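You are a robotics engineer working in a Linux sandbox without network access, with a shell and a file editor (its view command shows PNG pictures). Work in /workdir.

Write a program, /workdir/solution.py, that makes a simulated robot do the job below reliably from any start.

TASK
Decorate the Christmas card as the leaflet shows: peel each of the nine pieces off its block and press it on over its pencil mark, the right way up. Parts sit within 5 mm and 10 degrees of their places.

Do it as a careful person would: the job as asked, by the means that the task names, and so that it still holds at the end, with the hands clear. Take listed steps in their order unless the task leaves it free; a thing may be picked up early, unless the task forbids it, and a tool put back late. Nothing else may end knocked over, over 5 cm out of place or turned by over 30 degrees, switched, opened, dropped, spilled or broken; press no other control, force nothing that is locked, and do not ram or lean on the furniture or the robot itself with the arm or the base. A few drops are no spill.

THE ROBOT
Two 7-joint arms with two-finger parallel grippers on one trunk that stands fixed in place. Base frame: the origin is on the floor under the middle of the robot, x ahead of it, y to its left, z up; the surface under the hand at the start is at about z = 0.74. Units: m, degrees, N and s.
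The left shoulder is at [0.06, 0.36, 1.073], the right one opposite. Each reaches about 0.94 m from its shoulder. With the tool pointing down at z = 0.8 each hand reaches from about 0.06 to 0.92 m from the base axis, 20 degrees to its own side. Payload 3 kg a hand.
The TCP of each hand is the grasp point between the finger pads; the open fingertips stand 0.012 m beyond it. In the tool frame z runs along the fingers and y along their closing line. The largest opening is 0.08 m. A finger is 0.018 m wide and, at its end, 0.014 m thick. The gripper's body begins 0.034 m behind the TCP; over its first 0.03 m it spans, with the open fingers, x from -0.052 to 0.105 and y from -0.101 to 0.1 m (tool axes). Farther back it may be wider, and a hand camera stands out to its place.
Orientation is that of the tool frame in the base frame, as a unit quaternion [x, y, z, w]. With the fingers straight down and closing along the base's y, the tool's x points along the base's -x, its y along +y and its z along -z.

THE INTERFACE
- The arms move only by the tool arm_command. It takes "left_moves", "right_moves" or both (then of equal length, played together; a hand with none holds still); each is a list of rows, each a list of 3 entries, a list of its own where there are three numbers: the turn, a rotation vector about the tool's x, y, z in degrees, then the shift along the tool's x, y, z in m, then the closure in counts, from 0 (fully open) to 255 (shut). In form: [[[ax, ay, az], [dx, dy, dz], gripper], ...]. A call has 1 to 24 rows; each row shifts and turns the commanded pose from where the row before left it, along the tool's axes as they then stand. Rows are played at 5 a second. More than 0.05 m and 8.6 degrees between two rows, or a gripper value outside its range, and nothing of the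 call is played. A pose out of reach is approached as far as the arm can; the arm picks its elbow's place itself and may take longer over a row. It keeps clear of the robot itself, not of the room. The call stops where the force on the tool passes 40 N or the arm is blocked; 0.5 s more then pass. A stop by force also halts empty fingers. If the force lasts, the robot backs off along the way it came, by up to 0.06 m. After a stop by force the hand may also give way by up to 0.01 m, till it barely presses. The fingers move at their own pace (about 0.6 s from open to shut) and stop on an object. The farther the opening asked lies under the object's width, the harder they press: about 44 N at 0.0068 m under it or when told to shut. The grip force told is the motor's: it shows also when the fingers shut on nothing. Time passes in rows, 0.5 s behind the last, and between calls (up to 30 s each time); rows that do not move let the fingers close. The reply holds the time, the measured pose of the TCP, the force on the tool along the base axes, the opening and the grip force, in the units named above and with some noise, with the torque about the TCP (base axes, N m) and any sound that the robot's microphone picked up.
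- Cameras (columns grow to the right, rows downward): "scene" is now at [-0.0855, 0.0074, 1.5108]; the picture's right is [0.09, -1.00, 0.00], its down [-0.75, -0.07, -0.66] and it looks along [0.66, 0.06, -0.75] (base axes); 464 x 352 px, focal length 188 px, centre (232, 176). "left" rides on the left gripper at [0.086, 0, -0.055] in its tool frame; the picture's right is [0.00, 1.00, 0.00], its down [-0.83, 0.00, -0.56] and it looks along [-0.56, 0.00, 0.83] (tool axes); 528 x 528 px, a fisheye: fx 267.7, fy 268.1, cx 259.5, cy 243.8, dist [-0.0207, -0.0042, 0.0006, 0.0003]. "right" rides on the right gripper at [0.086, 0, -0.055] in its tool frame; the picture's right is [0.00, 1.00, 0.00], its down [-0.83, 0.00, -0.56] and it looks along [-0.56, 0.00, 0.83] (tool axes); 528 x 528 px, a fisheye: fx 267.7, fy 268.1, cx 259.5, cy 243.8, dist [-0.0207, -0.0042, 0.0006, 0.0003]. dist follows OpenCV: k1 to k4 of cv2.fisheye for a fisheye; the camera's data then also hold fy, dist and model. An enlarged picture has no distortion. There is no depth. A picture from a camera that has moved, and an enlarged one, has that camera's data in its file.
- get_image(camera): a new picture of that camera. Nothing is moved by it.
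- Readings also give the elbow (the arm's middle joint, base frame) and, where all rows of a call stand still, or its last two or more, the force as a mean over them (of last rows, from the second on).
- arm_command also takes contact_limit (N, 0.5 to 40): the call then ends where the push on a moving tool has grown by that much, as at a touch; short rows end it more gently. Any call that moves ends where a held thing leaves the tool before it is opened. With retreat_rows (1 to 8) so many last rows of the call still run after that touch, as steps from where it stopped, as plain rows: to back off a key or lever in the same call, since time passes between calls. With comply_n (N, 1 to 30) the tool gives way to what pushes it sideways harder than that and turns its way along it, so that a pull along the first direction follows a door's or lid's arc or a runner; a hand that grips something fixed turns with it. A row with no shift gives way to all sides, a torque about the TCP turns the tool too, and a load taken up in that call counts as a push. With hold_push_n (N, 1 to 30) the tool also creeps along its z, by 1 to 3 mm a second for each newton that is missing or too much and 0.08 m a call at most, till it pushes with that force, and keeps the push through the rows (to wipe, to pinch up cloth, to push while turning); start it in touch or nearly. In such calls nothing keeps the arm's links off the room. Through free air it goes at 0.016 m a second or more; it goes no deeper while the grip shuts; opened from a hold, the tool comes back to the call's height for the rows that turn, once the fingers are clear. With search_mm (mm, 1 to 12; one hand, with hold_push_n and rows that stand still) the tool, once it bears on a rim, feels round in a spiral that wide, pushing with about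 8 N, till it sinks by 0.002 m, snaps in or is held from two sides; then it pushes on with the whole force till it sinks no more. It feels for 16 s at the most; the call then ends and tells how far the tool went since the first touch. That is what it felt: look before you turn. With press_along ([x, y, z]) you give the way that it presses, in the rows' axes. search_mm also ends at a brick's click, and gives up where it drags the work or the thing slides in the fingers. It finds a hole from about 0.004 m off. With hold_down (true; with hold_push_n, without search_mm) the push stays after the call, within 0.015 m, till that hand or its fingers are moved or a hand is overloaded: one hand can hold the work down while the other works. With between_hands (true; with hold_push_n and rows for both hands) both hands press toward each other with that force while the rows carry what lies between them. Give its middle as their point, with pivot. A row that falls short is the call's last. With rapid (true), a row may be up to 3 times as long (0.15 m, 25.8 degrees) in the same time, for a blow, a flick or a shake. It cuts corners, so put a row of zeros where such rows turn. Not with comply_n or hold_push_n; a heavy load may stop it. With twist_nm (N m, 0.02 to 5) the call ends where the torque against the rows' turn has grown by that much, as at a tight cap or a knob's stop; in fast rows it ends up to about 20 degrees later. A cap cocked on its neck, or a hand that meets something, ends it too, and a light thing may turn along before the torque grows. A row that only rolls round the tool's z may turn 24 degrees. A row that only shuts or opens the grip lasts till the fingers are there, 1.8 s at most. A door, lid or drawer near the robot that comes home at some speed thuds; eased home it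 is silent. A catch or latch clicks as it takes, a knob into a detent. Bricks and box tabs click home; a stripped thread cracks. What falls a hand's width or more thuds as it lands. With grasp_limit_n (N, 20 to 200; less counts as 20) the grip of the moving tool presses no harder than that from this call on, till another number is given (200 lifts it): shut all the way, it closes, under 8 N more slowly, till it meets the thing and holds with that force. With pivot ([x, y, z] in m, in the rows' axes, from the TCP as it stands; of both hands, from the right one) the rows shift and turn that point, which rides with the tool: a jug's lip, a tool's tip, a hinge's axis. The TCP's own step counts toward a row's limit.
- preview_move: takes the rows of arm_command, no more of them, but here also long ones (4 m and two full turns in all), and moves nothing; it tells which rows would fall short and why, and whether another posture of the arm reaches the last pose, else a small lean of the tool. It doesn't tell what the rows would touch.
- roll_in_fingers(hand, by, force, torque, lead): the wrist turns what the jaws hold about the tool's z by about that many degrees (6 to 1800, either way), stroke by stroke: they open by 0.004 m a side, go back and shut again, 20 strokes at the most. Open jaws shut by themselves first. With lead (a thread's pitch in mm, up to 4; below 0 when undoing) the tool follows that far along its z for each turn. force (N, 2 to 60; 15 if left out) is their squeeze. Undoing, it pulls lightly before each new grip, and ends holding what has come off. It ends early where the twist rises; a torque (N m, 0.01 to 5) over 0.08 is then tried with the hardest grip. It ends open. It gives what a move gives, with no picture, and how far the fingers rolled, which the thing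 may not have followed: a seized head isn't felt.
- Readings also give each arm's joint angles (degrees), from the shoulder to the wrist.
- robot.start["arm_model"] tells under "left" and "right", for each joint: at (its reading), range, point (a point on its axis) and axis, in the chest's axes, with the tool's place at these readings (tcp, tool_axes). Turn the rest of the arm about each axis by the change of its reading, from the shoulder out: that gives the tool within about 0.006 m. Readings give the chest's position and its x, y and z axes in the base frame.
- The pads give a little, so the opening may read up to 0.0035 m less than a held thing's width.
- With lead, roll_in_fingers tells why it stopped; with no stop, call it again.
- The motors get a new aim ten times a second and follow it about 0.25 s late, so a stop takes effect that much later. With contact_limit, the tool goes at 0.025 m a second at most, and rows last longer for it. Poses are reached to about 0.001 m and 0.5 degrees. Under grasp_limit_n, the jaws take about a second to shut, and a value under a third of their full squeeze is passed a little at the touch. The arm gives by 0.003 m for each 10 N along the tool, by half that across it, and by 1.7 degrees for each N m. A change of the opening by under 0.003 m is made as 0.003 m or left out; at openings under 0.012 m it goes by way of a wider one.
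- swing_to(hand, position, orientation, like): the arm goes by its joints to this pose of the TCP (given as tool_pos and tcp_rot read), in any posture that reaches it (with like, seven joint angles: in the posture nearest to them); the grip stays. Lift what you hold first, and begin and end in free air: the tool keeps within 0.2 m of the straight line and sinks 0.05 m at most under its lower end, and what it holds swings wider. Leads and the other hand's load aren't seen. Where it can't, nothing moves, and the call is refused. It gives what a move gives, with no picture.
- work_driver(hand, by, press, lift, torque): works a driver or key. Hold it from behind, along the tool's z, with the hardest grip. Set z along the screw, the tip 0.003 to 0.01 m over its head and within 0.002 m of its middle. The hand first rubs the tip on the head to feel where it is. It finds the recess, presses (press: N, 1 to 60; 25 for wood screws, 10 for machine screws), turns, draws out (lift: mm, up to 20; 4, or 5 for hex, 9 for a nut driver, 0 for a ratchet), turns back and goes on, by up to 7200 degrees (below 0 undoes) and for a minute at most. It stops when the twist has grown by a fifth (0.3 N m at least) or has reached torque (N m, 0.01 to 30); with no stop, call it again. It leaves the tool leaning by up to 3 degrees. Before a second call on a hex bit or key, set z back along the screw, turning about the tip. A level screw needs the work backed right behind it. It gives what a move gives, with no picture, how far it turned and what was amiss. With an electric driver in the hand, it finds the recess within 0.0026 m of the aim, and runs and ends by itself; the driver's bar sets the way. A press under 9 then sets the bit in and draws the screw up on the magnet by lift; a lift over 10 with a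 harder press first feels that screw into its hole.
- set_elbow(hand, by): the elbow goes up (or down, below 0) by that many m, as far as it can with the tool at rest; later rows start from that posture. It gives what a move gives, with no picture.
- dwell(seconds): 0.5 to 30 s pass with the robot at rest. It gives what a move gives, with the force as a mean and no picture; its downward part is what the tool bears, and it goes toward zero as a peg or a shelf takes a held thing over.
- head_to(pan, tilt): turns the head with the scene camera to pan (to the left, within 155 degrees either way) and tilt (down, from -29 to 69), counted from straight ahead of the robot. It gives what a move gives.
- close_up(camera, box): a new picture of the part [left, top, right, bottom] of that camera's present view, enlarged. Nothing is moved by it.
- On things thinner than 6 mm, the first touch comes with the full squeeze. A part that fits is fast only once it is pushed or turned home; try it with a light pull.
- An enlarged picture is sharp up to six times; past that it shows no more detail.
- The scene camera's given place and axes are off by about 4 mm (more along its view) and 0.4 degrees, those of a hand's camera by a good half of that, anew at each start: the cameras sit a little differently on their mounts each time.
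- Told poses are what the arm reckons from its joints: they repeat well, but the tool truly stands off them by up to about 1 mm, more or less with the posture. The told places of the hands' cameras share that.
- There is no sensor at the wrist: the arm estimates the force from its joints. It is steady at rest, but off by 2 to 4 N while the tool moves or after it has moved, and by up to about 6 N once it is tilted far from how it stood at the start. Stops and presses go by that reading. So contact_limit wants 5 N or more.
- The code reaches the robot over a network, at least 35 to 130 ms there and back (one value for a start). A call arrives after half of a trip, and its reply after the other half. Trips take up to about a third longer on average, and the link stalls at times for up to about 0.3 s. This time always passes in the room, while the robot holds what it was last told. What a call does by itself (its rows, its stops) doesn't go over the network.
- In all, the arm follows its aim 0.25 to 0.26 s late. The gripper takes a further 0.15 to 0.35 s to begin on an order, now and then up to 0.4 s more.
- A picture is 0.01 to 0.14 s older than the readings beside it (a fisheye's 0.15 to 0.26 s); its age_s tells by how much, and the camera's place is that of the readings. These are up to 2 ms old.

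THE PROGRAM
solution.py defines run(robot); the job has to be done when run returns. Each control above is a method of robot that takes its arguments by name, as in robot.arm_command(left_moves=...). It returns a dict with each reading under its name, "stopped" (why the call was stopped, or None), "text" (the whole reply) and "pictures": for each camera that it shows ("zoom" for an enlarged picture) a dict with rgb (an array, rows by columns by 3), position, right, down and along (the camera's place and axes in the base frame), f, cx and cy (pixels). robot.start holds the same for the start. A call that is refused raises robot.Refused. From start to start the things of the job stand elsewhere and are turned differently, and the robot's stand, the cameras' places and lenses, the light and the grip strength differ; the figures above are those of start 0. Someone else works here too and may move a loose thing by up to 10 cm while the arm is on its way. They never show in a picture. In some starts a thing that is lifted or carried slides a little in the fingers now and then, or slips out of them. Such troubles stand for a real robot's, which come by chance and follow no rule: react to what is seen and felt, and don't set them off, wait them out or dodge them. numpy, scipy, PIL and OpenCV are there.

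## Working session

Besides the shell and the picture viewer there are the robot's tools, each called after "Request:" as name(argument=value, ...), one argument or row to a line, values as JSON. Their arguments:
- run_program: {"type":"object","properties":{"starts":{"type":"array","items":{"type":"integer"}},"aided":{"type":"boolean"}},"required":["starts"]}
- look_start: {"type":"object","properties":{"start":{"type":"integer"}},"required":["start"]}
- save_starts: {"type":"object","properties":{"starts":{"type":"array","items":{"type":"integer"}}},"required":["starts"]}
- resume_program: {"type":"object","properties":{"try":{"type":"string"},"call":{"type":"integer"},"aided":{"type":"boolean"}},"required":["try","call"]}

Start 0 reads:
clock: 0.0
left_tool_pos: [0.5882, 0.2635, 1.031]
left_tcp_rot: [0.0, 1.0, 0.0, 0.0]
left_force: [0.0, 0.0, 0.0]
left_ft_torque: [0.0, 0.0, 0.0]
left_grip_width: 0.0801
left_finger_force: 0.1
left_joint angles: [6.9, 0.6, 3.5, 123.9, -0.1, 55.4, 10.4]
left_elbow: [0.1451, 0.345, 1.3878]
right_tool_pos: [0.489, -0.2404, 1.0128]
right_tcp_rot: [0.001, 1.0, 0.0, 0.0]
right_force: [0.0, 0.0, 0.0]
right_ft_torque: [0.0, 0.0, 0.0]
right_grip_width: 0.0801
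right_finger_force: 0.0
right_joint angles: [8.3, -13.4, 7.1, 142.6, 2.1, 50.7, 14.0]
right_elbow: [0.065, -0.3488, 1.399]
chest position: [0.0001, 0.0001, 1.0729]
chest axes: [[1.0, 0.0004, 0.0], [-0.0004, 1.0, 0.0], [0.0, 0.0, 1.0]]
head pan, tilt: [5.4, 48.8]
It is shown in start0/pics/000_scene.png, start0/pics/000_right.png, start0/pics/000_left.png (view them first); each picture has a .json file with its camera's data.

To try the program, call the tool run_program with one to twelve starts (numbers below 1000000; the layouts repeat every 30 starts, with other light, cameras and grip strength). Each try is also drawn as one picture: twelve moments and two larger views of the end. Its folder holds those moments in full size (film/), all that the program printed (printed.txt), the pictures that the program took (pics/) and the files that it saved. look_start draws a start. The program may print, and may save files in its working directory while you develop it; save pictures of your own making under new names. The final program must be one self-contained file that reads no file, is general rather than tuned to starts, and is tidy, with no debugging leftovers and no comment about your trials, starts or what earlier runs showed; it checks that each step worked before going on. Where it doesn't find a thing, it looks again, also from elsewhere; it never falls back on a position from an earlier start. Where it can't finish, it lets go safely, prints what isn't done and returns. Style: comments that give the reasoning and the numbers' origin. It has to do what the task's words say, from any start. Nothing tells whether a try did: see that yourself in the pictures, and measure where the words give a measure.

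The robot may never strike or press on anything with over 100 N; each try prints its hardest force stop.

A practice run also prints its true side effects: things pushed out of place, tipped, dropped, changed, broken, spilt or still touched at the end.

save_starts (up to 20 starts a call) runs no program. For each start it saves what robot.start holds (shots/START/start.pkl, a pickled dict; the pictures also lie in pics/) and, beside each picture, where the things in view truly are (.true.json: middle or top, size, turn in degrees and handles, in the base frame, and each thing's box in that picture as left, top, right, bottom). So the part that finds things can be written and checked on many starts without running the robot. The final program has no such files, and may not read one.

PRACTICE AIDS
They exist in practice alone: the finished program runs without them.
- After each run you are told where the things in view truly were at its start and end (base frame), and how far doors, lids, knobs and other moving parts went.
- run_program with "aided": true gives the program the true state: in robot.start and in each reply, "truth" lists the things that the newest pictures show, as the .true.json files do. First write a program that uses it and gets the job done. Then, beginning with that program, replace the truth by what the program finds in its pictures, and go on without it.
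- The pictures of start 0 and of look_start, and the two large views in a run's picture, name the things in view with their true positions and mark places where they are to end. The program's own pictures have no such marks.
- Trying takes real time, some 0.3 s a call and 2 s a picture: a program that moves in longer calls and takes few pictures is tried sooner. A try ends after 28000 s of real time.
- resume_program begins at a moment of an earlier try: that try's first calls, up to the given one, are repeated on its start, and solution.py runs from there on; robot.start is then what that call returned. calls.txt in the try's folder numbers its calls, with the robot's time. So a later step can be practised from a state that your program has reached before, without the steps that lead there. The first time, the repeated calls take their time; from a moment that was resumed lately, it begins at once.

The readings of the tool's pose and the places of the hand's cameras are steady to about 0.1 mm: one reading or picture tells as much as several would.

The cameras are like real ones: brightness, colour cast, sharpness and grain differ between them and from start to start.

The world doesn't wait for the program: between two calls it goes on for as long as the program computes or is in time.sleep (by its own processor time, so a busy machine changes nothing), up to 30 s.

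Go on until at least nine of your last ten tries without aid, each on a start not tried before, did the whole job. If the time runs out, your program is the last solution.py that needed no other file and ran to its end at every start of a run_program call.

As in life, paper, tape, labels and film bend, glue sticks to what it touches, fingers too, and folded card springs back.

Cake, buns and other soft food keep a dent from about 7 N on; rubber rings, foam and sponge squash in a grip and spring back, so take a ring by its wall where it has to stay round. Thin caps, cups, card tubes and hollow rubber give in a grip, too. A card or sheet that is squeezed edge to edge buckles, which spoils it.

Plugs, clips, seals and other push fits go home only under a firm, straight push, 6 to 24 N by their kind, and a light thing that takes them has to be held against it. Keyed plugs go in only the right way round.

```bash
cd /workdir; ls -laR . | head -50; cat start0/pics/*.json; nproc; free -g; python3 -c "import cv2, scipy, numpy; print(cv2.__version__, scipy.__version__, numpy.__version__)"
```

```text
.:
total 16
drwxr-xr-x  4 agent agent 4096 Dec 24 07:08 .
drwxr-xr-x 22 root  root  4096 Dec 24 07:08 ..
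drwxr-xr-x  2 agent agent 4096 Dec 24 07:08 pics
drwxr-xr-x  3 agent agent 4096 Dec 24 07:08 start0

./pics:
total 8
drwxr-xr-x 2 agent agent 4096 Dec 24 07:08 .
drwxr-xr-x 4 agent agent 4096 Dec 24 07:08 ..

./start0:
total 12
drwxr-xr-x 3 agent agent 4096 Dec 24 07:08 .
drwxr-xr-x 4 agent agent 4096 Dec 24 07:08 ..
drwxr-xr-x 2 agent agent 4096 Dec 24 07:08 pics

./start0/pics:
total 1020
drwxr-xr-x 2 agent agent   4096 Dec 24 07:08 .
drwxr-xr-x 3 agent agent   4096 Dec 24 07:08 ..
-rw-r--r-- 1 agent agent    269 Jan  1  1970 000_left.json
-rw-r--r-- 1 agent agent 353575 Jan  1  1970 000_left.png
-rw-r--r-- 1 agent agent    271 Jan  1  1970 000_right.json
-rw-r--r-- 1 agent agent 407877 Jan  1  1970 000_right.png
-rw-r--r-- 1 agent agent    197 Jan  1  1970 000_scene.json
-rw-r--r-- 1 agent agent 254313 Jan  1  1970 000_scene.png
{"position": [0.5028, 0.2636, 1.0854], "right": [-0.0011, 1.0, 0.0004], "down": [0.8271, 0.0007, 0.562], "along": [0.562, 0.001, -0.8271], "f": 267.7, "cx": 259.5, "cy": 243.8, "fy": 268.1, "dist": [-0.0207, -0.0042, 0.0006, 0.0003], "model": "fisheye", "age_s": 0.191}{"position": [0.4028, -0.2399, 1.068], "right": [0.0012, 1.0, 0.0006], "down": [0.827, -0.0013, 0.5623], "along": [0.5623, -0.0001, -0.827], "f": 267.7, "cx": 259.5, "cy": 243.8, "fy": 268.1, "dist": [-0.0207, -0.0042, 0.0006, 0.0003], "model": "fisheye", "age_s": 0.185}{"position": [-0.0855, 0.0074, 1.5108], "right": [0.0944, -0.9955, 0.0], "down": [-0.749, -0.071, -0.6587], "along": [0.6558, 0.0622, -0.7524], "f": 188.2, "cx": 232.0, "cy": 176.0, "age_s": 0.089}2
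               total        used        free      shared  buff/cache   available
Mem:               3           0           3           0           0           3
Swap:              0           0           0
4.12.0 1.16.1 2.3.5
```

View /workdir/start0/pics/000_scene.png

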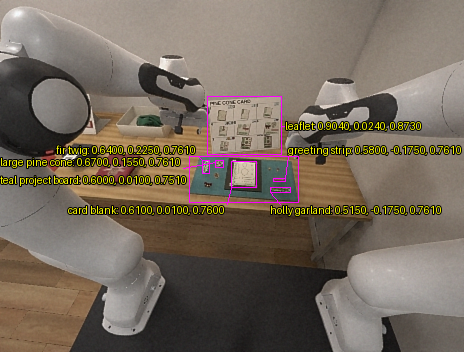

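View /workdir/start0/pics/000_right.png

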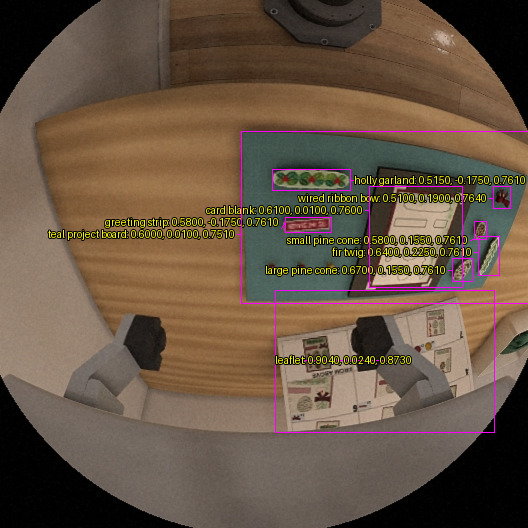

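View /workdir/start0/pics/000_left.png

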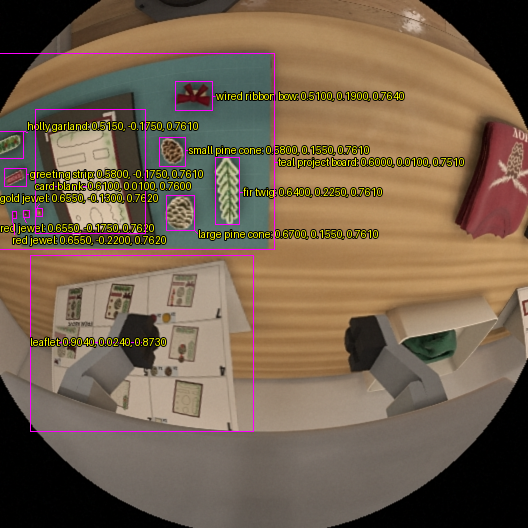

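Request:
save_starts(
  starts=[0,1,2,3,4,5,6,7,8,9,10,11,12,13,14,15,16,17,18,19],
)

```text
shots/0: start.pkl, pics/000_scene.true.json, pics/000_right.true.json, pics/000_left.true.json
shots/1: start.pkl, pics/000_scene.true.json, pics/000_right.true.json, pics/000_left.true.json
shots/2: start.pkl, pics/000_scene.true.json, pics/000_right.true.json, pics/000_left.true.json
shots/3: start.pkl, pics/000_scene.true.json, pics/000_right.true.json, pics/000_left.true.json
shots/4: start.pkl, pics/000_scene.true.json, pics/000_right.true.json, pics/000_left.true.json
shots/5: start.pkl, pics/000_scene.true.json, pics/000_right.true.json, pics/000_left.true.json
shots/6: start.pkl, pics/000_scene.true.json, pics/000_right.true.json, pics/000_left.true.json
shots/7: start.pkl, pics/000_scene.true.json, pics/000_right.true.json, pics/000_left.true.json
shots/8: start.pkl, pics/000_scene.true.json, pics/000_right.true.json, pics/000_left.true.json
shots/9: start.pkl, pics/000_scene.true.json, pics/000_right.true.json, pics/000_left.true.json
shots/10: start.pkl, pics/000_scene.true.json, pics/000_right.true.json, pics/000_left.true.json
shots/11: start.pkl, pics/000_scene.true.json, pics/000_right.true.json, pics/000_left.true.json
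shots/12: start.pkl, pics/000_scene.true.json, pics/000_right.true.json, pics/000_left.true.json
shots/13: start.pkl, pics/000_scene.true.json, pics/000_right.true.json, pics/000_left.true.json
shots/14: start.pkl, pics/000_scene.true.json, pics/000_right.true.json, pics/000_left.true.json
shots/15: start.pkl, pics/000_scene.true.json, pics/000_right.true.json, pics/000_left.true.json
shots/16: start.pkl, pics/000_scene.true.json, pics/000_right.true.json, pics/000_left.true.json
shots/17: start.pkl, pics/000_scene.true.json, pics/000_right.true.json, pics/000_left.true.json
shots/18: start.pkl, pics/000_scene.true.json, pics/000_right.true.json, pics/000_left.true.json
shots/19: start.pkl, pics/000_scene.true.json, pics/000_right.true.json, pics/000_left.true.json
```

Request:
look_start(
  start=1,
)

```text
clock: 0.0
left_tool_pos: [0.5823, 0.3409, 1.0324]
left_tcp_rot: [-0.001, 1.0, 0.0, 0.0]
left_force: [0.0, 0.0, 0.0]
left_ft_torque: [0.0, 0.0, 0.0]
left_grip_width: 0.0799
left_finger_force: 0.0
left_joint angles: [2.5, -1.8, -0.4, 126.6, 0.0, 55.2, 2.2]
left_elbow: [0.1322, 0.357, 1.3909]
right_tool_pos: [0.4929, -0.2122, 1.0149]
right_tcp_rot: [-0.001, 1.0, 0.0, 0.0]
right_force: [0.0, 0.0, 0.0]
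right_ft_torque: [0.0, 0.0, 0.0]
right_grip_width: 0.0799
right_finger_force: 0.0
right_joint angles: [12.0, -11.4, 6.7, 140.2, 1.7, 51.1, 17.5]
right_elbow: [0.0761, -0.347, 1.3989]
chest position: [-0.0001, -0.0001, 1.073]
chest axes: [[1.0, 0.0004, 0.0], [-0.0004, 1.0, 0.0], [0.0, 0.0, 1.0]]
head pan, tilt: [2.0, 47.8]
pictures: runs/002_start1/pics/000_scene.png, runs/002_start1/pics/000_right.png, runs/002_start1/pics/000_left.png
```

```bash
cd /workdir; ls -R shots/0; cat shots/0/pics/000_left.true.json; echo; cat shots/0/pics/000_right.true.json; echo; python3 -c "
import pickle
d=pickle.load(open('shots/0/start.pkl','rb'))
for k,v in d.items():
    if k!='pictures': print(k,':',v)
print({k:{a:(b if a!='rgb' else b.shape) for a,b in v.items()} for k,v in d['pictures'].items()})
"
```

```text
shots/0:
pics
start.pkl

shots/0/pics:
000_left.json
000_left.png
000_left.true.json
000_right.json
000_right.png
000_right.true.json
000_scene.json
000_scene.png
000_scene.true.json
{"time_s": 0.0, "things": [{"name": "fir twig", "centre": [0.64, 0.225, 0.761], "size": [0.029, 0.097, 0.004], "yaw": -90.0, "tilt": 0, "foot_top_z": [0.759, 0.763], "box": [215, 157, 239, 224]}, {"name": "holly garland", "centre": [0.515, -0.175, 0.761], "size": [0.096, 0.024, 0.004], "yaw": -90.0, "tilt": 0, "foot_top_z": [0.759, 0.763], "box": [-9, 131, 23, 158]}, {"name": "large pine cone", "centre": [0.67, 0.155, 0.761], "size": [0.04, 0.054, 0.004], "yaw": -110.0, "tilt": 0, "foot_top_z": [0.759, 0.763], "box": [166, 195, 194, 230]}, {"name": "small pine cone", "centre": [0.58, 0.155, 0.761], "size": [0.027, 0.035, 0.004], "yaw": -65.0, "tilt": 0, "foot_top_z": [0.759, 0.763], "box": [159, 137, 185, 166]}, {"name": "greeting strip", "centre": [0.58, -0.175, 0.761], "size": [0.062, 0.016,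 0.004], "yaw": -84.0, "tilt": 0, "foot_top_z": [0.759, 0.763], "box": [4, 168, 26, 186]}, {"name": "wired ribbon bow", "centre": [0.51, 0.19, 0.764], "size": [0.04, 0.028, 0.01], "yaw": -100.0, "tilt": 0, "foot_top_z": [0.759, 0.769], "box": [175, 81, 212, 110]}, {"name": "red jewel", "centre": [0.655, -0.175, 0.762], "size": [0.012, 0.012, 0.006], "yaw": -90.0, "tilt": 0, "foot_top_z": [0.759, 0.765], "box": [23, 210, 29, 217]}, {"name": "gold jewel", "centre": [0.655, -0.13, 0.762], "size": [0.012, 0.012, 0.006], "yaw": -90.0, "tilt": 0, "foot_top_z": [0.759, 0.765], "box": [36, 208, 42, 216]}, {"name": "red jewel", "centre": [0.655, -0.22, 0.762], "size": [0.012, 0.012, 0.006], "yaw": -90.0, "tilt": 0, "foot_top_z": [0.759, 0.765], "box": [12, 211, 16, 218]}, {"name": "card blank", "centre": [0.61, 0.01, 0.76], "size": [0.127, 0.178, 0.002], "yaw": -90.0, "tilt": 0, "foot_top_z": [0.759, 0.761], "box": [35, 109, 145, 233]}, {"name": "teal project board", "centre": [0.6, 0.01, 0.751], "size": [0.54, 0.28, 0.022], "yaw": -90.0, "tilt": 0, "foot_top_z": [0.74, 0.762], "box": [-31, 53, 274, 249]}, {"name": "leaflet", "centre": [0.904, 0.024, 0.873], "size": [0.42, 0.193, 0.265], "yaw": -78.0, "tilt": 0, "foot_top_z": [0.74, 1.005], "box": [30, 255, 253, 431]}]}
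{"time_s": 0.0, "things": [{"name": "fir twig", "centre": [0.64, 0.225, 0.761], "size": [0.029, 0.097, 0.004], "yaw": -90.0, "tilt": 0, "foot_top_z": [0.759, 0.763], "box": [478, 236, 499, 275]}, {"name": "holly garland", "centre": [0.515, -0.175, 0.761], "size": [0.096, 0.024, 0.004], "yaw": -90.0, "tilt": 0, "foot_top_z": [0.759, 0.763], "box": [272, 169, 350, 190]}, {"name": "large pine cone", "centre": [0.67, 0.155, 0.761], "size": [0.04, 0.054, 0.004], "yaw": -110.0, "tilt": 0, "foot_top_z": [0.759, 0.763], "box": [452, 258, 472, 281]}, {"name": "small pine cone", "centre": [0.58, 0.155, 0.761], "size": [0.027, 0.035, 0.004], "yaw": -65.0, "tilt": 0, "foot_top_z": [0.759, 0.763], "box": [474, 221, 486, 239]}, {"name": "greeting strip", "centre": [0.58, -0.175, 0.761], "size": [0.062, 0.016, 0.004], "yaw": -84.0, "tilt": 0, "foot_top_z": [0.759, 0.763], "box": [285, 217, 331, 232]}, {"name": "wired ribbon bow", "centre": [0.51, 0.19, 0.764], "size": [0.04, 0.028, 0.01], "yaw": -100.0, "tilt": 0, "foot_top_z": [0.759, 0.769], "box": [493, 186, 510, 208]}, {"name": "red jewel", "centre": [0.655, -0.175, 0.762], "size": [0.012, 0.012, 0.006], "yaw": -90.0, "tilt": 0, "foot_top_z": [0.759, 0.765]}, {"name": "gold jewel", "centre": [0.655, -0.13, 0.762], "size": [0.012, 0.012, 0.006], "yaw": -90.0, "tilt": 0, "foot_top_z": [0.759, 0.765]}, {"name": "red jewel", "centre": [0.655, -0.22, 0.762], "size": [0.012, 0.012, 0.006], "yaw": -90.0, "tilt": 0, "foot_top_z": [0.759, 0.765]}, {"name": "card blank", "centre": [0.61, 0.01, 0.76], "size": [0.127, 0.178, 0.002], "yaw": -90.0, "tilt": 0, "foot_top_z": [0.759, 0.761], "box": [369, 186, 462, 287]}, {"name": "teal project board", "centre": [0.6, 0.01, 0.751], "size": [0.54, 0.28, 0.022], "yaw": -90.0, "tilt": 0, "foot_top_z":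 [0.74, 0.762], "box": [241, 131, 532, 303]}, {"name": "leaflet", "centre": [0.904, 0.024, 0.873], "size": [0.42, 0.193, 0.265], "yaw": -78.0, "tilt": 0, "foot_top_z": [0.74, 1.005], "box": [275, 290, 494, 432]}]}
stopped : None
text : clock: 0.0
left_tool_pos: [0.5882, 0.2635, 1.031]
left_tcp_rot: [0.0, 1.0, 0.0, 0.0]
left_force: [0.0, 0.0, 0.0]
left_ft_torque: [0.0, 0.0, 0.0]
left_grip_width: 0.0801
left_finger_force: 0.1
left_joint angles: [6.9, 0.6, 3.5, 123.9, -0.1, 55.4, 10.4]
left_elbow: [0.1451, 0.345, 1.3878]
right_tool_pos: [0.489, -0.2404, 1.0128]
right_tcp_rot: [0.001, 1.0, 0.0, 0.0]
right_force: [0.0, 0.0, 0.0]
right_ft_torque: [0.0, 0.0, 0.0]
right_grip_width: 0.0801
right_finger_force: 0.0
right_joint angles: [8.3, -13.4, 7.1, 142.6, 2.1, 50.7, 14.0]
right_elbow: [0.065, -0.3488, 1.399]
chest position: [0.0001, 0.0001, 1.0729]
chest axes: [[1.0, 0.0004, 0.0], [-0.0004, 1.0, 0.0], [0.0, 0.0, 1.0]]
head pan, tilt: [5.4, 48.8]
clock : 0.0
left_tool_pos : [0.5882, 0.2635, 1.031]
left_tcp_rot : [0.0, 1.0, 0.0, 0.0]
left_force : [0.0, 0.0, 0.0]
left_ft_torque : [0.0, 0.0, 0.0]
left_grip_width : 0.0801
left_finger_force : 0.1
left_joint angles : [6.9, 0.6, 3.5, 123.9, -0.1, 55.4, 10.4]
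left_elbow : [0.1451, 0.345, 1.3878]
right_tool_pos : [0.489, -0.2404, 1.0128]
right_tcp_rot : [0.001, 1.0, 0.0, 0.0]
right_force : [0.0, 0.0, 0.0]
right_ft_torque : [0.0, 0.0, 0.0]
right_grip_width : 0.0801
right_finger_force : 0.0
right_joint angles : [8.3, -13.4, 7.1, 142.6, 2.1, 50.7, 14.0]
right_elbow : [0.065, -0.3488, 1.399]
chest position : [0.0001, 0.0001, 1.0729]
chest axes : [[1.0, 0.0004, 0.0], [-0.0004, 1.0, 0.0], [0.0, 0.0, 1.0]]
head pan, tilt : [5.4, 48.8]
arm_model : {'left': {'at': [6.87, 0.65, 3.5, 123.94, -0.06, 55.41, 10.42], 'range': [[-164.0, 164.0], [-99.0, 99.0], [-164.0, 164.0], [6.0, 174.0], [-164.0, 164.0], [-33.0, 179.0], [-209.0, 119.0]], 'point': [[0.06, 0.36, 0.0], [0.06, 0.36, 0.0], [0.0636, 0.3596, 0.316], [0.1447, 0.3447, 0.315], [0.5017, 0.2793, 0.165], [0.5017, 0.2793, 0.165], [0.5883, 0.2634, 0.058]], 'axis': [[0.0, 0.0, -1.0], [0.1197, 0.9928, 0.0], [-0.0113, 0.0014, -0.9999], [0.1801, 0.9837, -0.0007], [-0.8097, 0.1486, 0.5676], [0.1806, 0.9836, 0.0001], [-0.0001, -0.0001, 1.0]], 'slides': [False, False, False, False, False, False, False], 'tcp': [0.5883, 0.2634, -0.042], 'tool_axes': [[-1.0, -0.0003, -0.0001], [-0.0003, 1.0, 0.0001], [0.0001, 0.0001, -1.0]]}, 'right': {'at': [8.34, -13.37, 7.14, 142.59, 2.12, 50.68, 14.03], 'range': [[-164.0, 164.0], [-99.0, 99.0], [-164.0, 164.0], [6.0, 174.0], [-164.0, 164.0], [-33.0, 179.0], [-209.0, 119.0]], 'point': [[0.06, -0.36, 0.0], [0.06, -0.36, 0.0], [-0.0123, -0.3706, 0.3074], [0.065, -0.3489, 0.3264], [0.4034, -0.2618, 0.147], [0.4034, -0.2618, 0.147], [0.4888, -0.2406, 0.04]], 'axis': [[0.0, 0.0, 1.0], [-0.145, 0.9894, 0.0], [-0.2289, -0.0335, 0.9729], [-0.2635, 0.9642, -0.0288], [0.7512, 0.1864, -0.6333], [-0.2409, 0.9706, -0.0001], [0.0005, 0.0001, -1.0]], 'slides': [False, False,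 False, False, False, False, False], 'tcp': [0.4889, -0.2406, -0.06], 'tool_axes': [[-1.0, 0.0016, -0.0005], [0.0016, 1.0, 0.0001], [0.0005, 0.0001, -1.0]]}}
{'scene': {'position': array([-0.0855,  0.0074,  1.5108]), 'right': array([ 0.0944, -0.9955,  0.    ]), 'down': array([-0.749 , -0.071 , -0.6587]), 'along': array([ 0.6558,  0.0622, -0.7524]), 'f': 188.2, 'cx': 232.0, 'cy': 176.0, 'age_s': 0.089, 'rgb': (352, 464, 3)}, 'right': {'position': array([ 0.4028, -0.2399,  1.068 ]), 'right': array([1.2e-03, 1.0e+00, 6.0e-04]), 'down': array([ 0.827 , -0.0013,  0.5623]), 'along': array([ 5.623e-01, -1.000e-04, -8.270e-01]), 'f': 267.7, 'cx': 259.5, 'cy': 243.8, 'fy': 268.1, 'dist': array([-0.0207, -0.0042,  0.0006,  0.0003]), 'model': 'fisheye', 'age_s': 0.185, 'rgb': (528, 528, 3)}, 'left': {'position': array([0.5028, 0.2636, 1.0854]), 'right': array([-1.1e-03,  1.0e+00,  4.0e-04]), 'down': array([8.271e-01, 7.000e-04, 5.620e-01]), 'along': array([ 0.562 ,  0.001 , -0.8271]), 'f': 267.7, 'cx': 259.5, 'cy': 243.8, 'fy': 268.1, 'dist': array([-0.0207, -0.0042,  0.0006,  0.0003]), 'model': 'fisheye', 'age_s': 0.191, 'rgb': (528, 528, 3)}}
```

View /workdir/runs/002_start1/pics/000_left.png

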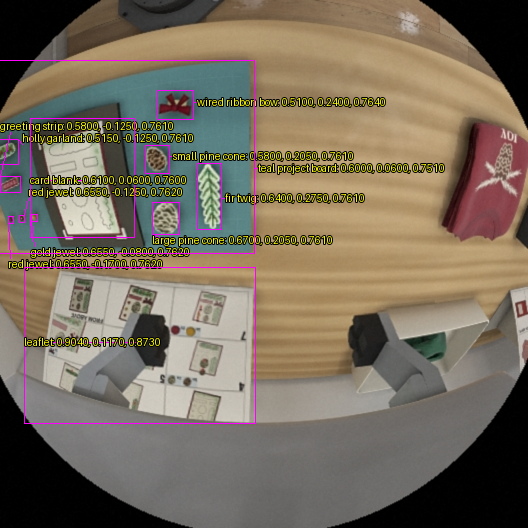

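Request:
save_starts(
  starts=[20,21,22,23,24,25,26,27,28,29],
)

```text
shots/20: start.pkl, pics/000_scene.true.json, pics/000_right.true.json, pics/000_left.true.json
shots/21: start.pkl, pics/000_scene.true.json, pics/000_right.true.json, pics/000_left.true.json
shots/22: start.pkl, pics/000_scene.true.json, pics/000_right.true.json, pics/000_left.true.json
shots/23: start.pkl, pics/000_scene.true.json, pics/000_right.true.json, pics/000_left.true.json
shots/24: start.pkl, pics/000_scene.true.json, pics/000_right.true.json, pics/000_left.true.json
shots/25: start.pkl, pics/000_scene.true.json, pics/000_right.true.json, pics/000_left.true.json
shots/26: start.pkl, pics/000_scene.true.json, pics/000_right.true.json, pics/000_left.true.json
shots/27: start.pkl, pics/000_scene.true.json, pics/000_right.true.json, pics/000_left.true.json
shots/28: start.pkl, pics/000_scene.true.json, pics/000_right.true.json, pics/000_left.true.json
shots/29: start.pkl, pics/000_scene.true.json, pics/000_right.true.json, pics/000_left.true.json
```

```bash
cd /workdir; cat > tab.py <<'E'
import json,glob,pickle,numpy as np
for s in range(30):
    th={}
    try: d=pickle.load(open(f'shots/{s}/start.pkl','rb'))
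    except: continue
    for c in ['scene','left','right']:
        for t in json.load(open(f'shots/{s}/pics/000_{c}.true.json'))['things']:
            th[(t['name'],tuple(t['centre']))]=t
    print(s,d['left_tool_pos'],d['right_tool_pos'],d['head pan, tilt'])
    print('   ',' | '.join(f"{k[0][:9]} {k[1][0]:.3f},{k[1][1]:.3f},{k[1][2]:.3f} {t['yaw']:.0f}" for k,t in sorted(th.items())))
E
python3 tab.py
```

```text
0 [0.5882, 0.2635, 1.031] [0.489, -0.2404, 1.0128] [5.4, 48.8]
    card blan 0.610,0.010,0.760 -90 | fir twig 0.640,0.225,0.761 -90 | gold jewe 0.655,-0.130,0.762 -90 | greeting  0.580,-0.175,0.761 -84 | holly gar 0.515,-0.175,0.761 -90 | large pin 0.670,0.155,0.761 -110 | leaflet 0.904,0.024,0.873 -78 | red jewel 0.655,-0.220,0.762 -90 | red jewel 0.655,-0.175,0.762 -90 | small pin 0.580,0.155,0.761 -65 | teal proj 0.600,0.010,0.751 -90 | wired rib 0.510,0.190,0.764 -100
1 [0.5823, 0.3409, 1.0324] [0.4929, -0.2122, 1.0149] [2.0, 47.8]
    card blan 0.610,0.060,0.760 -90 | fir twig 0.640,0.275,0.761 -90 | gold jewe 0.655,-0.080,0.762 -90 | greeting  0.580,-0.125,0.761 -84 | holly gar 0.515,-0.125,0.761 -90 | large pin 0.670,0.205,0.761 -110 | leaflet 0.904,0.117,0.873 -93 | red jewel 0.655,-0.170,0.762 -90 | red jewel 0.655,-0.125,0.762 -90 | small pin 0.580,0.205,0.761 -65 | teal proj 0.600,0.060,0.751 -90 | wired rib 0.510,0.240,0.764 -100
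2 [0.5106, 0.1606, 0.9911] [0.548, -0.2176, 1.0323] [-0.7, 54.9]
    card blan 0.460,0.010,0.760 -90 | fir twig 0.490,0.225,0.761 -90 | gold jewe 0.505,-0.130,0.762 -90 | greeting  0.430,-0.175,0.761 -84 | holly gar 0.365,-0.175,0.761 -90 | large pin 0.520,0.155,0.761 -110 | leaflet 0.751,0.037,0.873 -87 | red jewel 0.505,-0.220,0.762 -90 | red jewel 0.505,-0.175,0.762 -90 | small pin 0.430,0.155,0.761 -65 | teal proj 0.450,0.010,0.751 -90 | wired rib 0.360,0.190,0.764 -100
3 [0.5912, 0.2569, 1.02] [0.519, -0.1987, 1.0875] [-1.7, 52.8]
    card blan 0.510,0.010,0.760 -90 | fir twig 0.540,0.225,0.761 -90 | gold jewe 0.555,-0.130,0.762 -90 | greeting  0.480,-0.175,0.761 -84 | holly gar 0.415,-0.175,0.761 -90 | large pin 0.570,0.155,0.761 -110 | leaflet 0.802,0.017,0.873 -93 | red jewel 0.555,-0.220,0.762 -90 | red jewel 0.555,-0.175,0.762 -90 | small pin 0.480,0.155,0.761 -65 | teal proj 0.500,0.010,0.751 -90 | wired rib 0.410,0.190,0.764 -100
4 [0.6624, 0.2224, 1.023] [0.5782, -0.345, 1.0421] [-1.9, 49.3]
    card blan 0.560,-0.040,0.760 -90 | fir twig 0.590,0.175,0.761 -90 | gold jewe 0.605,-0.180,0.762 -90 | greeting  0.530,-0.225,0.761 -84 | holly gar 0.465,-0.225,0.761 -90 | large pin 0.620,0.105,0.761 -110 | leaflet 0.846,-0.025,0.873 -97 | red jewel 0.605,-0.270,0.762 -90 | red jewel 0.605,-0.225,0.762 -90 | small pin 0.530,0.105,0.761 -65 | teal proj 0.550,-0.040,0.751 -90 | wired rib 0.460,0.140,0.764 -100
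5 [0.5622, 0.2379, 1.0695] [0.5234, -0.1699, 0.9963] [2.0, 62.3]
    card blan 0.460,0.060,0.760 -90 | fir twig 0.490,0.275,0.761 -90 | gold jewe 0.505,-0.080,0.762 -90 | greeting  0.430,-0.125,0.761 -84 | holly gar 0.365,-0.125,0.761 -90 | large pin 0.520,0.205,0.761 -110 | leaflet 0.757,0.051,0.873 -86 | red jewel 0.505,-0.170,0.762 -90 | red jewel 0.505,-0.125,0.762 -90 | small pin 0.430,0.205,0.761 -65 | teal proj 0.450,0.060,0.751 -90 | wired rib 0.360,0.240,0.764 -100
6 [0.5818, 0.1237, 1.1011] [0.4972, -0.3055, 1.0357] [-3.9, 48.4]
    card blan 0.610,-0.090,0.760 -90 | fir twig 0.640,0.125,0.761 -90 | gold jewe 0.655,-0.230,0.762 -90 | greeting  0.580,-0.275,0.761 -84 | holly gar 0.515,-0.275,0.761 -90 | large pin 0.670,0.055,0.761 -110 | leaflet 0.894,0.000,0.873 -100 | red jewel 0.655,-0.320,0.762 -90 | red jewel 0.655,-0.275,0.762 -90 | small pin 0.580,0.055,0.761 -65 | teal proj 0.600,-0.090,0.751 -90 | wired rib 0.510,0.090,0.764 -100
7 [0.6472, 0.1311, 1.0139] [0.5094, -0.371, 1.0326] [-13.3, 53.5]
    card blan 0.510,-0.090,0.760 -90 | fir twig 0.540,0.125,0.761 -90 | gold jewe 0.555,-0.230,0.762 -90 | greeting  0.480,-0.275,0.761 -84 | holly gar 0.415,-0.275,0.761 -90 | large pin 0.570,0.055,0.761 -110 | leaflet 0.781,-0.040,0.873 -94 | red jewel 0.555,-0.320,0.762 -90 | red jewel 0.555,-0.275,0.762 -90 | small pin 0.480,0.055,0.761 -65 | teal proj 0.500,-0.090,0.751 -90 | wired rib 0.410,0.090,0.764 -100
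8 [0.6411, 0.2756, 1.02] [0.5862, -0.3049, 1.0588] [2.9, 52.0]
    card blan 0.510,0.010,0.760 -90 | fir twig 0.540,0.225,0.761 -90 | gold jewe 0.555,-0.130,0.762 -90 | greeting  0.480,-0.175,0.761 -84 | holly gar 0.415,-0.175,0.761 -90 | large pin 0.570,0.155,0.761 -110 | leaflet 0.806,-0.014,0.873 -94 | red jewel 0.555,-0.220,0.762 -90 | red jewel 0.555,-0.175,0.762 -90 | small pin 0.480,0.155,0.761 -65 | teal proj 0.500,0.010,0.751 -90 | wired rib 0.410,0.190,0.764 -100
9 [0.5635, 0.1111, 1.0337] [0.4541, -0.2845, 1.032] [2.2, 52.4]
    card blan 0.510,-0.040,0.760 -90 | fir twig 0.540,0.175,0.761 -90 | gold jewe 0.555,-0.180,0.762 -90 | greeting  0.480,-0.225,0.761 -84 | holly gar 0.415,-0.225,0.761 -90 | large pin 0.570,0.105,0.761 -110 | leaflet 0.798,-0.059,0.873 -102 | red jewel 0.555,-0.270,0.762 -90 | red jewel 0.555,-0.225,0.762 -90 | small pin 0.480,0.105,0.761 -65 | teal proj 0.500,-0.040,0.751 -90 | wired rib 0.410,0.140,0.764 -100
10 [0.5297, 0.1473, 1.0481] [0.5304, -0.2913, 1.0426] [5.7, 55.7]
    card blan 0.460,0.010,0.760 -90 | fir twig 0.490,0.225,0.761 -90 | gold jewe 0.505,-0.130,0.762 -90 | greeting  0.430,-0.175,0.761 -84 | holly gar 0.365,-0.175,0.761 -90 | large pin 0.520,0.155,0.761 -110 | leaflet 0.734,0.011,0.873 -83 | red jewel 0.505,-0.220,0.762 -90 | red jewel 0.505,-0.175,0.762 -90 | small pin 0.430,0.155,0.761 -65 | teal proj 0.450,0.010,0.751 -90 | wired rib 0.360,0.190,0.764 -100
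11 [0.6189, 0.243, 1.0541] [0.5321, -0.2753, 1.0772] [3.7, 47.6]
    card blan 0.610,0.010,0.760 -90 | fir twig 0.640,0.225,0.761 -90 | gold jewe 0.655,-0.130,0.762 -90 | greeting  0.580,-0.175,0.761 -84 | holly gar 0.515,-0.175,0.761 -90 | large pin 0.670,0.155,0.761 -110 | leaflet 0.901,0.046,0.873 -83 | red jewel 0.655,-0.220,0.762 -90 | red jewel 0.655,-0.175,0.762 -90 | small pin 0.580,0.155,0.761 -65 | teal proj 0.600,0.010,0.751 -90 | wired rib 0.510,0.190,0.764 -100
12 [0.6015, 0.2317, 1.0104] [0.6255, -0.2947, 1.0081] [4.9, 47.7]
    card blan 0.610,0.060,0.760 -90 | fir twig 0.640,0.275,0.761 -90 | gold jewe 0.655,-0.080,0.762 -90 | greeting  0.580,-0.125,0.761 -84 | holly gar 0.515,-0.125,0.761 -90 | large pin 0.670,0.205,0.761 -110 | leaflet 0.897,0.037,0.873 -91 | red jewel 0.655,-0.170,0.762 -90 | red jewel 0.655,-0.125,0.762 -90 | small pin 0.580,0.205,0.761 -65 | teal proj 0.600,0.060,0.751 -90 | wired rib 0.510,0.240,0.764 -100
13 [0.544, 0.2857, 1.065] [0.5457, -0.2139, 1.0953] [8.8, 52.2]
    card blan 0.510,0.060,0.760 -90 | fir twig 0.540,0.275,0.761 -90 | gold jewe 0.555,-0.080,0.762 -90 | greeting  0.480,-0.125,0.761 -84 | holly gar 0.415,-0.125,0.761 -90 | large pin 0.570,0.205,0.761 -110 | leaflet 0.790,0.081,0.873 -93 | red jewel 0.555,-0.170,0.762 -90 | red jewel 0.555,-0.125,0.762 -90 | small pin 0.480,0.205,0.761 -65 | teal proj 0.500,0.060,0.751 -90 | wired rib 0.410,0.240,0.764 -100
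14 [0.5635, 0.1313, 1.0863] [0.4618, -0.3766, 1.0502] [-3.7, 51.9]
    card blan 0.510,-0.090,0.760 -90 | fir twig 0.540,0.125,0.761 -90 | gold jewe 0.555,-0.230,0.762 -90 | greeting  0.480,-0.275,0.761 -84 | holly gar 0.415,-0.275,0.761 -90 | large pin 0.570,0.055,0.761 -110 | leaflet 0.788,-0.089,0.873 -98 | red jewel 0.555,-0.320,0.762 -90 | red jewel 0.555,-0.275,0.762 -90 | small pin 0.480,0.055,0.761 -65 | teal proj 0.500,-0.090,0.751 -90 | wired rib 0.410,0.090,0.764 -100
15 [0.6158, 0.3189, 0.9975] [0.5021, -0.2426, 1.0173] [7.4, 56.7]
    card blan 0.460,0.060,0.760 -90 | fir twig 0.490,0.275,0.761 -90 | gold jewe 0.505,-0.080,0.762 -90 | greeting  0.430,-0.125,0.761 -84 | holly gar 0.365,-0.125,0.761 -90 | large pin 0.520,0.205,0.761 -110 | leaflet 0.743,0.117,0.873 -98 | red jewel 0.505,-0.170,0.762 -90 | red jewel 0.505,-0.125,0.762 -90 | small pin 0.430,0.205,0.761 -65 | teal proj 0.450,0.060,0.751 -90 | wired rib 0.360,0.240,0.764 -100
16 [0.6097, 0.2784, 1.0836] [0.6189, -0.2476, 1.085] [5.1, 46.0]
    card blan 0.610,0.060,0.760 -90 | fir twig 0.640,0.275,0.761 -90 | gold jewe 0.655,-0.080,0.762 -90 | greeting  0.580,-0.125,0.761 -84 | holly gar 0.515,-0.125,0.761 -90 | large pin 0.670,0.205,0.761 -110 | leaflet 0.877,0.096,0.873 -86 | red jewel 0.655,-0.170,0.762 -90 | red jewel 0.655,-0.125,0.762 -90 | small pin 0.580,0.205,0.761 -65 | teal proj 0.600,0.060,0.751 -90 | wired rib 0.510,0.240,0.764 -100
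17 [0.5256, 0.2426, 1.0288] [0.5592, -0.299, 1.0201] [7.1, 53.9]
    card blan 0.460,0.010,0.760 -90 | fir twig 0.490,0.225,0.761 -90 | gold jewe 0.505,-0.130,0.762 -90 | greeting  0.430,-0.175,0.761 -84 | holly gar 0.365,-0.175,0.761 -90 | large pin 0.520,0.155,0.761 -110 | leaflet 0.755,0.062,0.873 -85 | red jewel 0.505,-0.220,0.762 -90 | red jewel 0.505,-0.175,0.762 -90 | small pin 0.430,0.155,0.761 -65 | teal proj 0.450,0.010,0.751 -90 | wired rib 0.360,0.190,0.764 -100
18 [0.6162, 0.2692, 1.0144] [0.5257, -0.1708, 1.0045] [8.5, 48.0]
    card blan 0.610,0.060,0.760 -90 | fir twig 0.640,0.275,0.761 -90 | gold jewe 0.655,-0.080,0.762 -90 | greeting  0.580,-0.125,0.761 -84 | holly gar 0.515,-0.125,0.761 -90 | large pin 0.670,0.205,0.761 -110 | leaflet 0.889,0.040,0.873 -96 | red jewel 0.655,-0.170,0.762 -90 | red jewel 0.655,-0.125,0.762 -90 | small pin 0.580,0.205,0.761 -65 | teal proj 0.600,0.060,0.751 -90 | wired rib 0.510,0.240,0.764 -100
19 [0.6442, 0.1422, 1.0318] [0.4575, -0.313, 1.0283] [-10.8, 50.2]
    card blan 0.560,-0.090,0.760 -90 | fir twig 0.590,0.125,0.761 -90 | gold jewe 0.605,-0.230,0.762 -90 | greeting  0.530,-0.275,0.761 -84 | holly gar 0.465,-0.275,0.761 -90 | large pin 0.620,0.055,0.761 -110 | leaflet 0.848,-0.065,0.873 -83 | red jewel 0.605,-0.320,0.762 -90 | red jewel 0.605,-0.275,0.762 -90 | small pin 0.530,0.055,0.761 -65 | teal proj 0.550,-0.090,0.751 -90 | wired rib 0.460,0.090,0.764 -100
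20 [0.581, 0.3256, 1.0485] [0.5731, -0.2112, 1.0259] [8.2, 47.8]
    card blan 0.610,0.060,0.760 -90 | fir twig 0.640,0.275,0.761 -90 | gold jewe 0.655,-0.080,0.762 -90 | greeting  0.580,-0.125,0.761 -84 | holly gar 0.515,-0.125,0.761 -90 | large pin 0.670,0.205,0.761 -110 | red jewel 0.655,-0.170,0.762 -90 | red jewel 0.655,-0.125,0.762 -90 | small pin 0.580,0.205,0.761 -65 | teal proj 0.600,0.060,0.751 -90 | wired rib 0.510,0.240,0.764 -100
21 [0.547, 0.1896, 1.0493] [0.4708, -0.2149, 1.059] [-2.3, 52.3]
    card blan 0.510,0.010,0.760 -90 | fir twig 0.540,0.225,0.761 -90 | gold jewe 0.555,-0.130,0.762 -90 | greeting  0.480,-0.175,0.761 -84 | holly gar 0.415,-0.175,0.761 -90 | large pin 0.570,0.155,0.761 -110 | leaflet 0.781,0.024,0.873 -97 | red jewel 0.555,-0.220,0.762 -90 | red jewel 0.555,-0.175,0.762 -90 | small pin 0.480,0.155,0.761 -65 | teal proj 0.500,0.010,0.751 -90 | wired rib 0.410,0.190,0.764 -100
22 [0.531, 0.21, 1.0202] [0.4745, -0.2375, 1.0262] [0.1, 54.3]
    card blan 0.460,0.010,0.760 -90 | fir twig 0.490,0.225,0.761 -90 | gold jewe 0.505,-0.130,0.762 -90 | greeting  0.430,-0.175,0.761 -84 | holly gar 0.365,-0.175,0.761 -90 | large pin 0.520,0.155,0.761 -110 | leaflet 0.739,0.048,0.873 -89 | red jewel 0.505,-0.220,0.762 -90 | red jewel 0.505,-0.175,0.762 -90 | small pin 0.430,0.155,0.761 -65 | teal proj 0.450,0.010,0.751 -90 | wired rib 0.360,0.190,0.764 -100
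23 [0.6197, 0.1535, 1.0229] [0.4448, -0.3071, 1.0115] [-4.2, 50.2]
    card blan 0.560,-0.040,0.760 -90 | fir twig 0.590,0.175,0.761 -90 | gold jewe 0.605,-0.180,0.762 -90 | greeting  0.530,-0.225,0.761 -84 | holly gar 0.465,-0.225,0.761 -90 | large pin 0.620,0.105,0.761 -110 | leaflet 0.830,-0.023,0.873 -97 | red jewel 0.605,-0.270,0.762 -90 | red jewel 0.605,-0.225,0.762 -90 | small pin 0.530,0.105,0.761 -65 | teal proj 0.550,-0.040,0.751 -90 | wired rib 0.460,0.140,0.764 -100
24 [0.6314, 0.2874, 1.053] [0.5389, -0.2123, 1.0045] [8.6, 55.2]
    card blan 0.460,0.060,0.760 -90 | fir twig 0.490,0.275,0.761 -90 | gold jewe 0.505,-0.080,0.762 -90 | greeting  0.430,-0.125,0.761 -84 | holly gar 0.365,-0.125,0.761 -90 | large pin 0.520,0.205,0.761 -110 | leaflet 0.749,0.111,0.873 -84 | red jewel 0.505,-0.170,0.762 -90 | red jewel 0.505,-0.125,0.762 -90 | small pin 0.430,0.205,0.761 -65 | teal proj 0.450,0.060,0.751 -90 | wired rib 0.360,0.240,0.764 -100
25 [0.56, 0.2331, 0.9926] [0.4949, -0.211, 1.0614] [0.1, 47.4]
    card blan 0.610,0.010,0.760 -90 | fir twig 0.640,0.225,0.761 -90 | gold jewe 0.655,-0.130,0.762 -90 | greeting  0.580,-0.175,0.761 -84 | holly gar 0.515,-0.175,0.761 -90 | large pin 0.670,0.155,0.761 -110 | leaflet 0.890,-0.016,0.873 -95 | red jewel 0.655,-0.220,0.762 -90 | red jewel 0.655,-0.175,0.762 -90 | small pin 0.580,0.155,0.761 -65 | teal proj 0.600,0.010,0.751 -90 | wired rib 0.510,0.190,0.764 -100
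26 [0.5039, 0.1875, 1.0846] [0.5458, -0.2664, 1.0152] [0.3, 50.0]
    card blan 0.560,0.060,0.760 -90 | fir twig 0.590,0.275,0.761 -90 | gold jewe 0.605,-0.080,0.762 -90 | greeting  0.530,-0.125,0.761 -84 | holly gar 0.465,-0.125,0.761 -90 | large pin 0.620,0.205,0.761 -110 | leaflet 0.839,0.021,0.873 -88 | red jewel 0.605,-0.170,0.762 -90 | red jewel 0.605,-0.125,0.762 -90 | small pin 0.530,0.205,0.761 -65 | teal proj 0.550,0.060,0.751 -90 | wired rib 0.460,0.240,0.764 -100
27 [0.5271, 0.1874, 1.0805] [0.459, -0.304, 1.0814] [-12.4, 53.5]
    card blan 0.610,-0.040,0.760 -90 | fir twig 0.640,0.175,0.761 -90 | greeting  0.580,-0.225,0.761 -84 | holly gar 0.515,-0.225,0.761 -90 | large pin 0.670,0.105,0.761 -110 | red jewel 0.655,-0.270,0.762 -90 | red jewel 0.655,-0.225,0.762 -90 | small pin 0.580,0.105,0.761 -65 | teal proj 0.600,-0.040,0.751 -90 | wired rib 0.510,0.140,0.764 -100
28 [0.6254, 0.2113, 1.0569] [0.581, -0.2686, 1.0546] [1.1, 53.9]
    card blan 0.460,0.010,0.760 -90 | fir twig 0.490,0.225,0.761 -90 | gold jewe 0.505,-0.130,0.762 -90 | greeting  0.430,-0.175,0.761 -84 | holly gar 0.365,-0.175,0.761 -90 | large pin 0.520,0.155,0.761 -110 | leaflet 0.713,-0.013,0.873 -93 | red jewel 0.505,-0.220,0.762 -90 | red jewel 0.505,-0.175,0.762 -90 | small pin 0.430,0.155,0.761 -65 | teal proj 0.450,0.010,0.751 -90 | wired rib 0.360,0.190,0.764 -100
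29 [0.5809, 0.2395, 1.0722] [0.6426, -0.2616, 1.028] [-1.3, 53.0]
    card blan 0.510,0.060,0.760 -90 | fir twig 0.540,0.275,0.761 -90 | gold jewe 0.555,-0.080,0.762 -90 | greeting  0.480,-0.125,0.761 -84 | holly gar 0.415,-0.125,0.761 -90 | large pin 0.570,0.205,0.761 -110 | leaflet 0.790,0.107,0.873 -94 | red jewel 0.555,-0.170,0.762 -90 | red jewel 0.555,-0.125,0.762 -90 | small pin 0.480,0.205,0.761 -65 | teal proj 0.500,0.060,0.751 -90 | wired rib 0.410,0.240,0.764 -100
```

```bash
cd /workdir; cat > common.py <<'E'
import numpy as np, cv2, pickle
from scipy.spatial.transform import Rotation as Rot
DOWN = np.array([[-1.,0,0],[0,1,0],[0,0,-1]])
def Rz(a): return Rot.from_euler('z',a,degrees=True).as_matrix()
def Ry(a): return Rot.from_euler('y',a,degrees=True).as_matrix()
def Rx(a): return Rot.from_euler('x',a,degrees=True).as_matrix()
class Bot:
    def __init__(s,robot):
        s.r=robot; s.last=robot.start; s.g={'left':0,'right':0}; s.n=0
    def pose(s,h):
        return np.array(s.last[h+'_tool_pos']), Rot.from_quat(s.last[h+'_tcp_rot']).as_matrix()
    def rows(s,h,p,R,g=None,step=0.045,ang=8,nmin=1,start=None):
        p0,R0=start or s.pose(h)
        g=s.g[h] if g is None else g
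        rv=Rot.from_matrix(R0.T@R).as_rotvec(degrees=True)
        n=int(max(nmin,np.ceil(np.linalg.norm(p-p0)/step),np.ceil(np.linalg.norm(rv)/ang)))
        out=[];Rc=R0
        for i in range(n):
            out.append([list(map(float,rv/n)),list(map(float,Rc.T@(p-p0)/n)),int(g)])
            Rc=Rc@Rot.from_rotvec(rv/n,degrees=True).as_matrix()
        return out
    def go(s,h,p,R,g=None,step=0.045,ang=8,nmin=1,**kw):
        p=np.array(p,float)
        rows=s.rows(h,p,R,g,step,ang,nmin)
        if g is not None: s.g[h]=g
        for i in range(0,len(rows),24):
            s.last=s.r.arm_command(**{h+'_moves':rows[i:i+24]},**kw)
            if s.last['stopped']: break
        pp,RR=s.pose(h)
        print(h,'go',np.round(p,4),'->',pp,'rot err',np.round(Rot.from_matrix(R.T@RR).as_rotvec(degrees=True),2),'F',s.last[h+'_force'],'w',s.last[h+'_grip_width'],s.last[h+'_finger_force'],s.last['stopped'],list(s.last.get('pictures',{})))
        return s.last
    def save(s,name,pic):
        pickle.dump(pic,open(name+'.pkl','wb'))
        cv2.imwrite(name+'.png',pic['rgb'][...,::-1])
    def img(s,cam,name):
        r=s.r.get_image(camera=cam); s.save(name,r['pictures'][cam]); return r['pictures'][cam]
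    def zoom(s,cam,box,name):
        r=s.r.close_up(camera=cam,box=[int(b) for b in box]); s.save(name,r['pictures']['zoom']); return r['pictures']['zoom']
E
cat > body.py <<'E'
def run(robot):
    b=Bot(robot)
    z=b.zoom('scene',[200,90,290,165],'leaf_scene')
    print({k:(v if k!='rgb' else v.shape) for k,v in z.items()})
    b.zoom('scene',[185,150,305,210],'board_scene')
    # left hand: look at the leaflet
    r=b.go('left',[0.62,0.02,0.95],Ry(-40)@DOWN)
    print(r['text'])
    b.img('left','leaf_left')
    z=b.zoom('left',[130,100,390,360],'leaf_left_z')
    print({k:(v if k!='rgb' else v.shape) for k,v in z.items()})
    b.go('left',[0.62,0.01,0.90],DOWN)
    b.img('left','card')
    b.go('left',[0.62,0.19,0.87],DOWN)
    b.img('left','lp')
    b.go('right',[0.62,-0.175,0.87],DOWN)
    b.img('right','rp')
E
cat common.py body.py > solution.py
```

```text
(no output)
```

Request:
run_program(
  starts=[0],
)

```text
start 0: the program ran to its end; ended at 8 s after 11 calls; force stops 0; side effects: none; picture: runs/004_start0/film.png
truly, at the start (base frame, m): fir twig middle [0.64, 0.225, 0.761], turned -90.0 degrees; holly garland middle [0.515, -0.175, 0.761], turned -90.0 degrees; large pine cone middle [0.67, 0.155, 0.761], turned -110.0 degrees; small pine cone middle [0.58, 0.155, 0.761], turned -65.0 degrees; greeting strip middle [0.58, -0.175, 0.761], turned -84.0 degrees; wired ribbon bow middle [0.51, 0.19, 0.764], turned -100.0 degrees; red jewel middle [0.655, -0.175, 0.762], turned -90.0 degrees; gold jewel middle [0.655, -0.13, 0.762], turned -90.0 degrees; red jewel middle [0.655, -0.22, 0.762], turned -90.0 degrees; card blank middle [0.61, 0.01, 0.76], turned -90.0 degrees; teal project board middle [0.6, 0.01, 0.751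], turned -90.0 degrees; leaflet middle [0.904, 0.024, 0.873], turned -78.0 degrees
truly, at the end (base frame, m): fir twig middle [0.64, 0.225, 0.761], turned -90.0 degrees; holly garland middle [0.515, -0.175, 0.761], turned -90.0 degrees; large pine cone middle [0.67, 0.155, 0.761], turned -110.0 degrees; small pine cone middle [0.58, 0.155, 0.761], turned -65.0 degrees; greeting strip middle [0.58, -0.175, 0.761], turned -84.0 degrees; wired ribbon bow middle [0.51, 0.19, 0.764], turned -100.0 degrees; red jewel middle [0.655, -0.175, 0.762], turned -90.0 degrees; gold jewel middle [0.655, -0.13, 0.762], turned -90.0 degrees; red jewel middle [0.655, -0.22, 0.762], turned -90.0 degrees; card blank middle [0.61, 0.01, 0.76], turned -90.0 degrees; teal project board middle [0.6, 0.01, 0.751], turned -90.0 degrees; leaflet middle [0.904, 0.024, 0.873], turned -78.0 degrees
{'position': array([-0.0855,  0.0074,  1.5108]), 'right': array([ 0.094 , -0.9956,  0.    ]), 'down': array([-0.7491, -0.0707, -0.6587]), 'along': array([ 0.6558,  0.0619, -0.7524]), 'f': 883.1, 'cx': 171.0, 'cy': 403.6, 'age_s': 0.079, 'rgb': (352, 464, 3)}
left go [0.62 0.02 0.95] -> [0.6205 0.0203 0.9498] rot err [-0.12 -0.13 -0.32] F [-0.5, 1.7, 1.9] w 0.0801 0.0 None []
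clock: 2.1
left_tool_pos: [0.6205, 0.0203, 0.9498]
left_tcp_rot: [-0.003, 0.939, 0.0, 0.343]
left_force: [-0.5, 1.7, 1.9]
left_ft_torque: [-0.41, -0.17, -0.03]
left_grip_width: 0.0801
left_finger_force: 0.0
left_joint angles: [33.6, 19.5, -3.6, 118.5, -71.4, 19.1, 95.5]
left_elbow: [0.2148, 0.263, 1.3431]
right_tool_pos: [0.4888, -0.2403, 1.0131]
right_tcp_rot: [0.001, 1.0, 0.0, 0.001]
right_force: [-1.3, 1.4, 0.5]
right_ft_torque: [-0.07, -0.04, 0.0]
right_grip_width: 0.0801
right_finger_force: 0.0
right_joint angles: [8.3, -13.4, 7.1, 142.6, 2.1, 50.7, 14.0]
right_elbow: [0.065, -0.3488, 1.399]
left joints allow a turn about the tool's z of: [300.0, -20.0]
chest position: [0.0, 0.0003, 1.0729]
chest axes: [[1.0, 0.0, 0.0], [0.0, 1.0, -0.0002], [0.0, 0.0002, 1.0]]
head pan, tilt: [5.4, 48.8]
{'position': array([0.5195, 0.0197, 0.9366]), 'right': array([ 4.e-04,  1.e+00, -8.e-04]), 'down': array([2.699e-01, 6.000e-04, 9.629e-01]), 'along': array([ 9.629e-01, -7.000e-04, -2.699e-01]), 'f': 437.6, 'cx': 262.6, 'cy': 297.2, 'age_s': 0.19, 'rgb': (528, 528, 3)}
left go [0.62 0.01 0.9 ] -> [0.6191 0.0092 0.9001] rot err [-0.34  0.23  0.23] F [-1.0, -0.2, 1.1] w 0.0801 0.1 None []
left go [0.62 0.19 0.87] -> [0.6208 0.1898 0.8695] rot err [ 0.46 -0.23  0.23] F [0.0, -1.2, -0.4] w 0.0801 0.2 None []
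right go [ 0.62  -0.175  0.87 ] -> [ 0.6204 -0.1748  0.8703] rot err [0.11 0.23 0.11] F [-0.9, 1.0, 0.7] w 0.0801 0.1 None []
```

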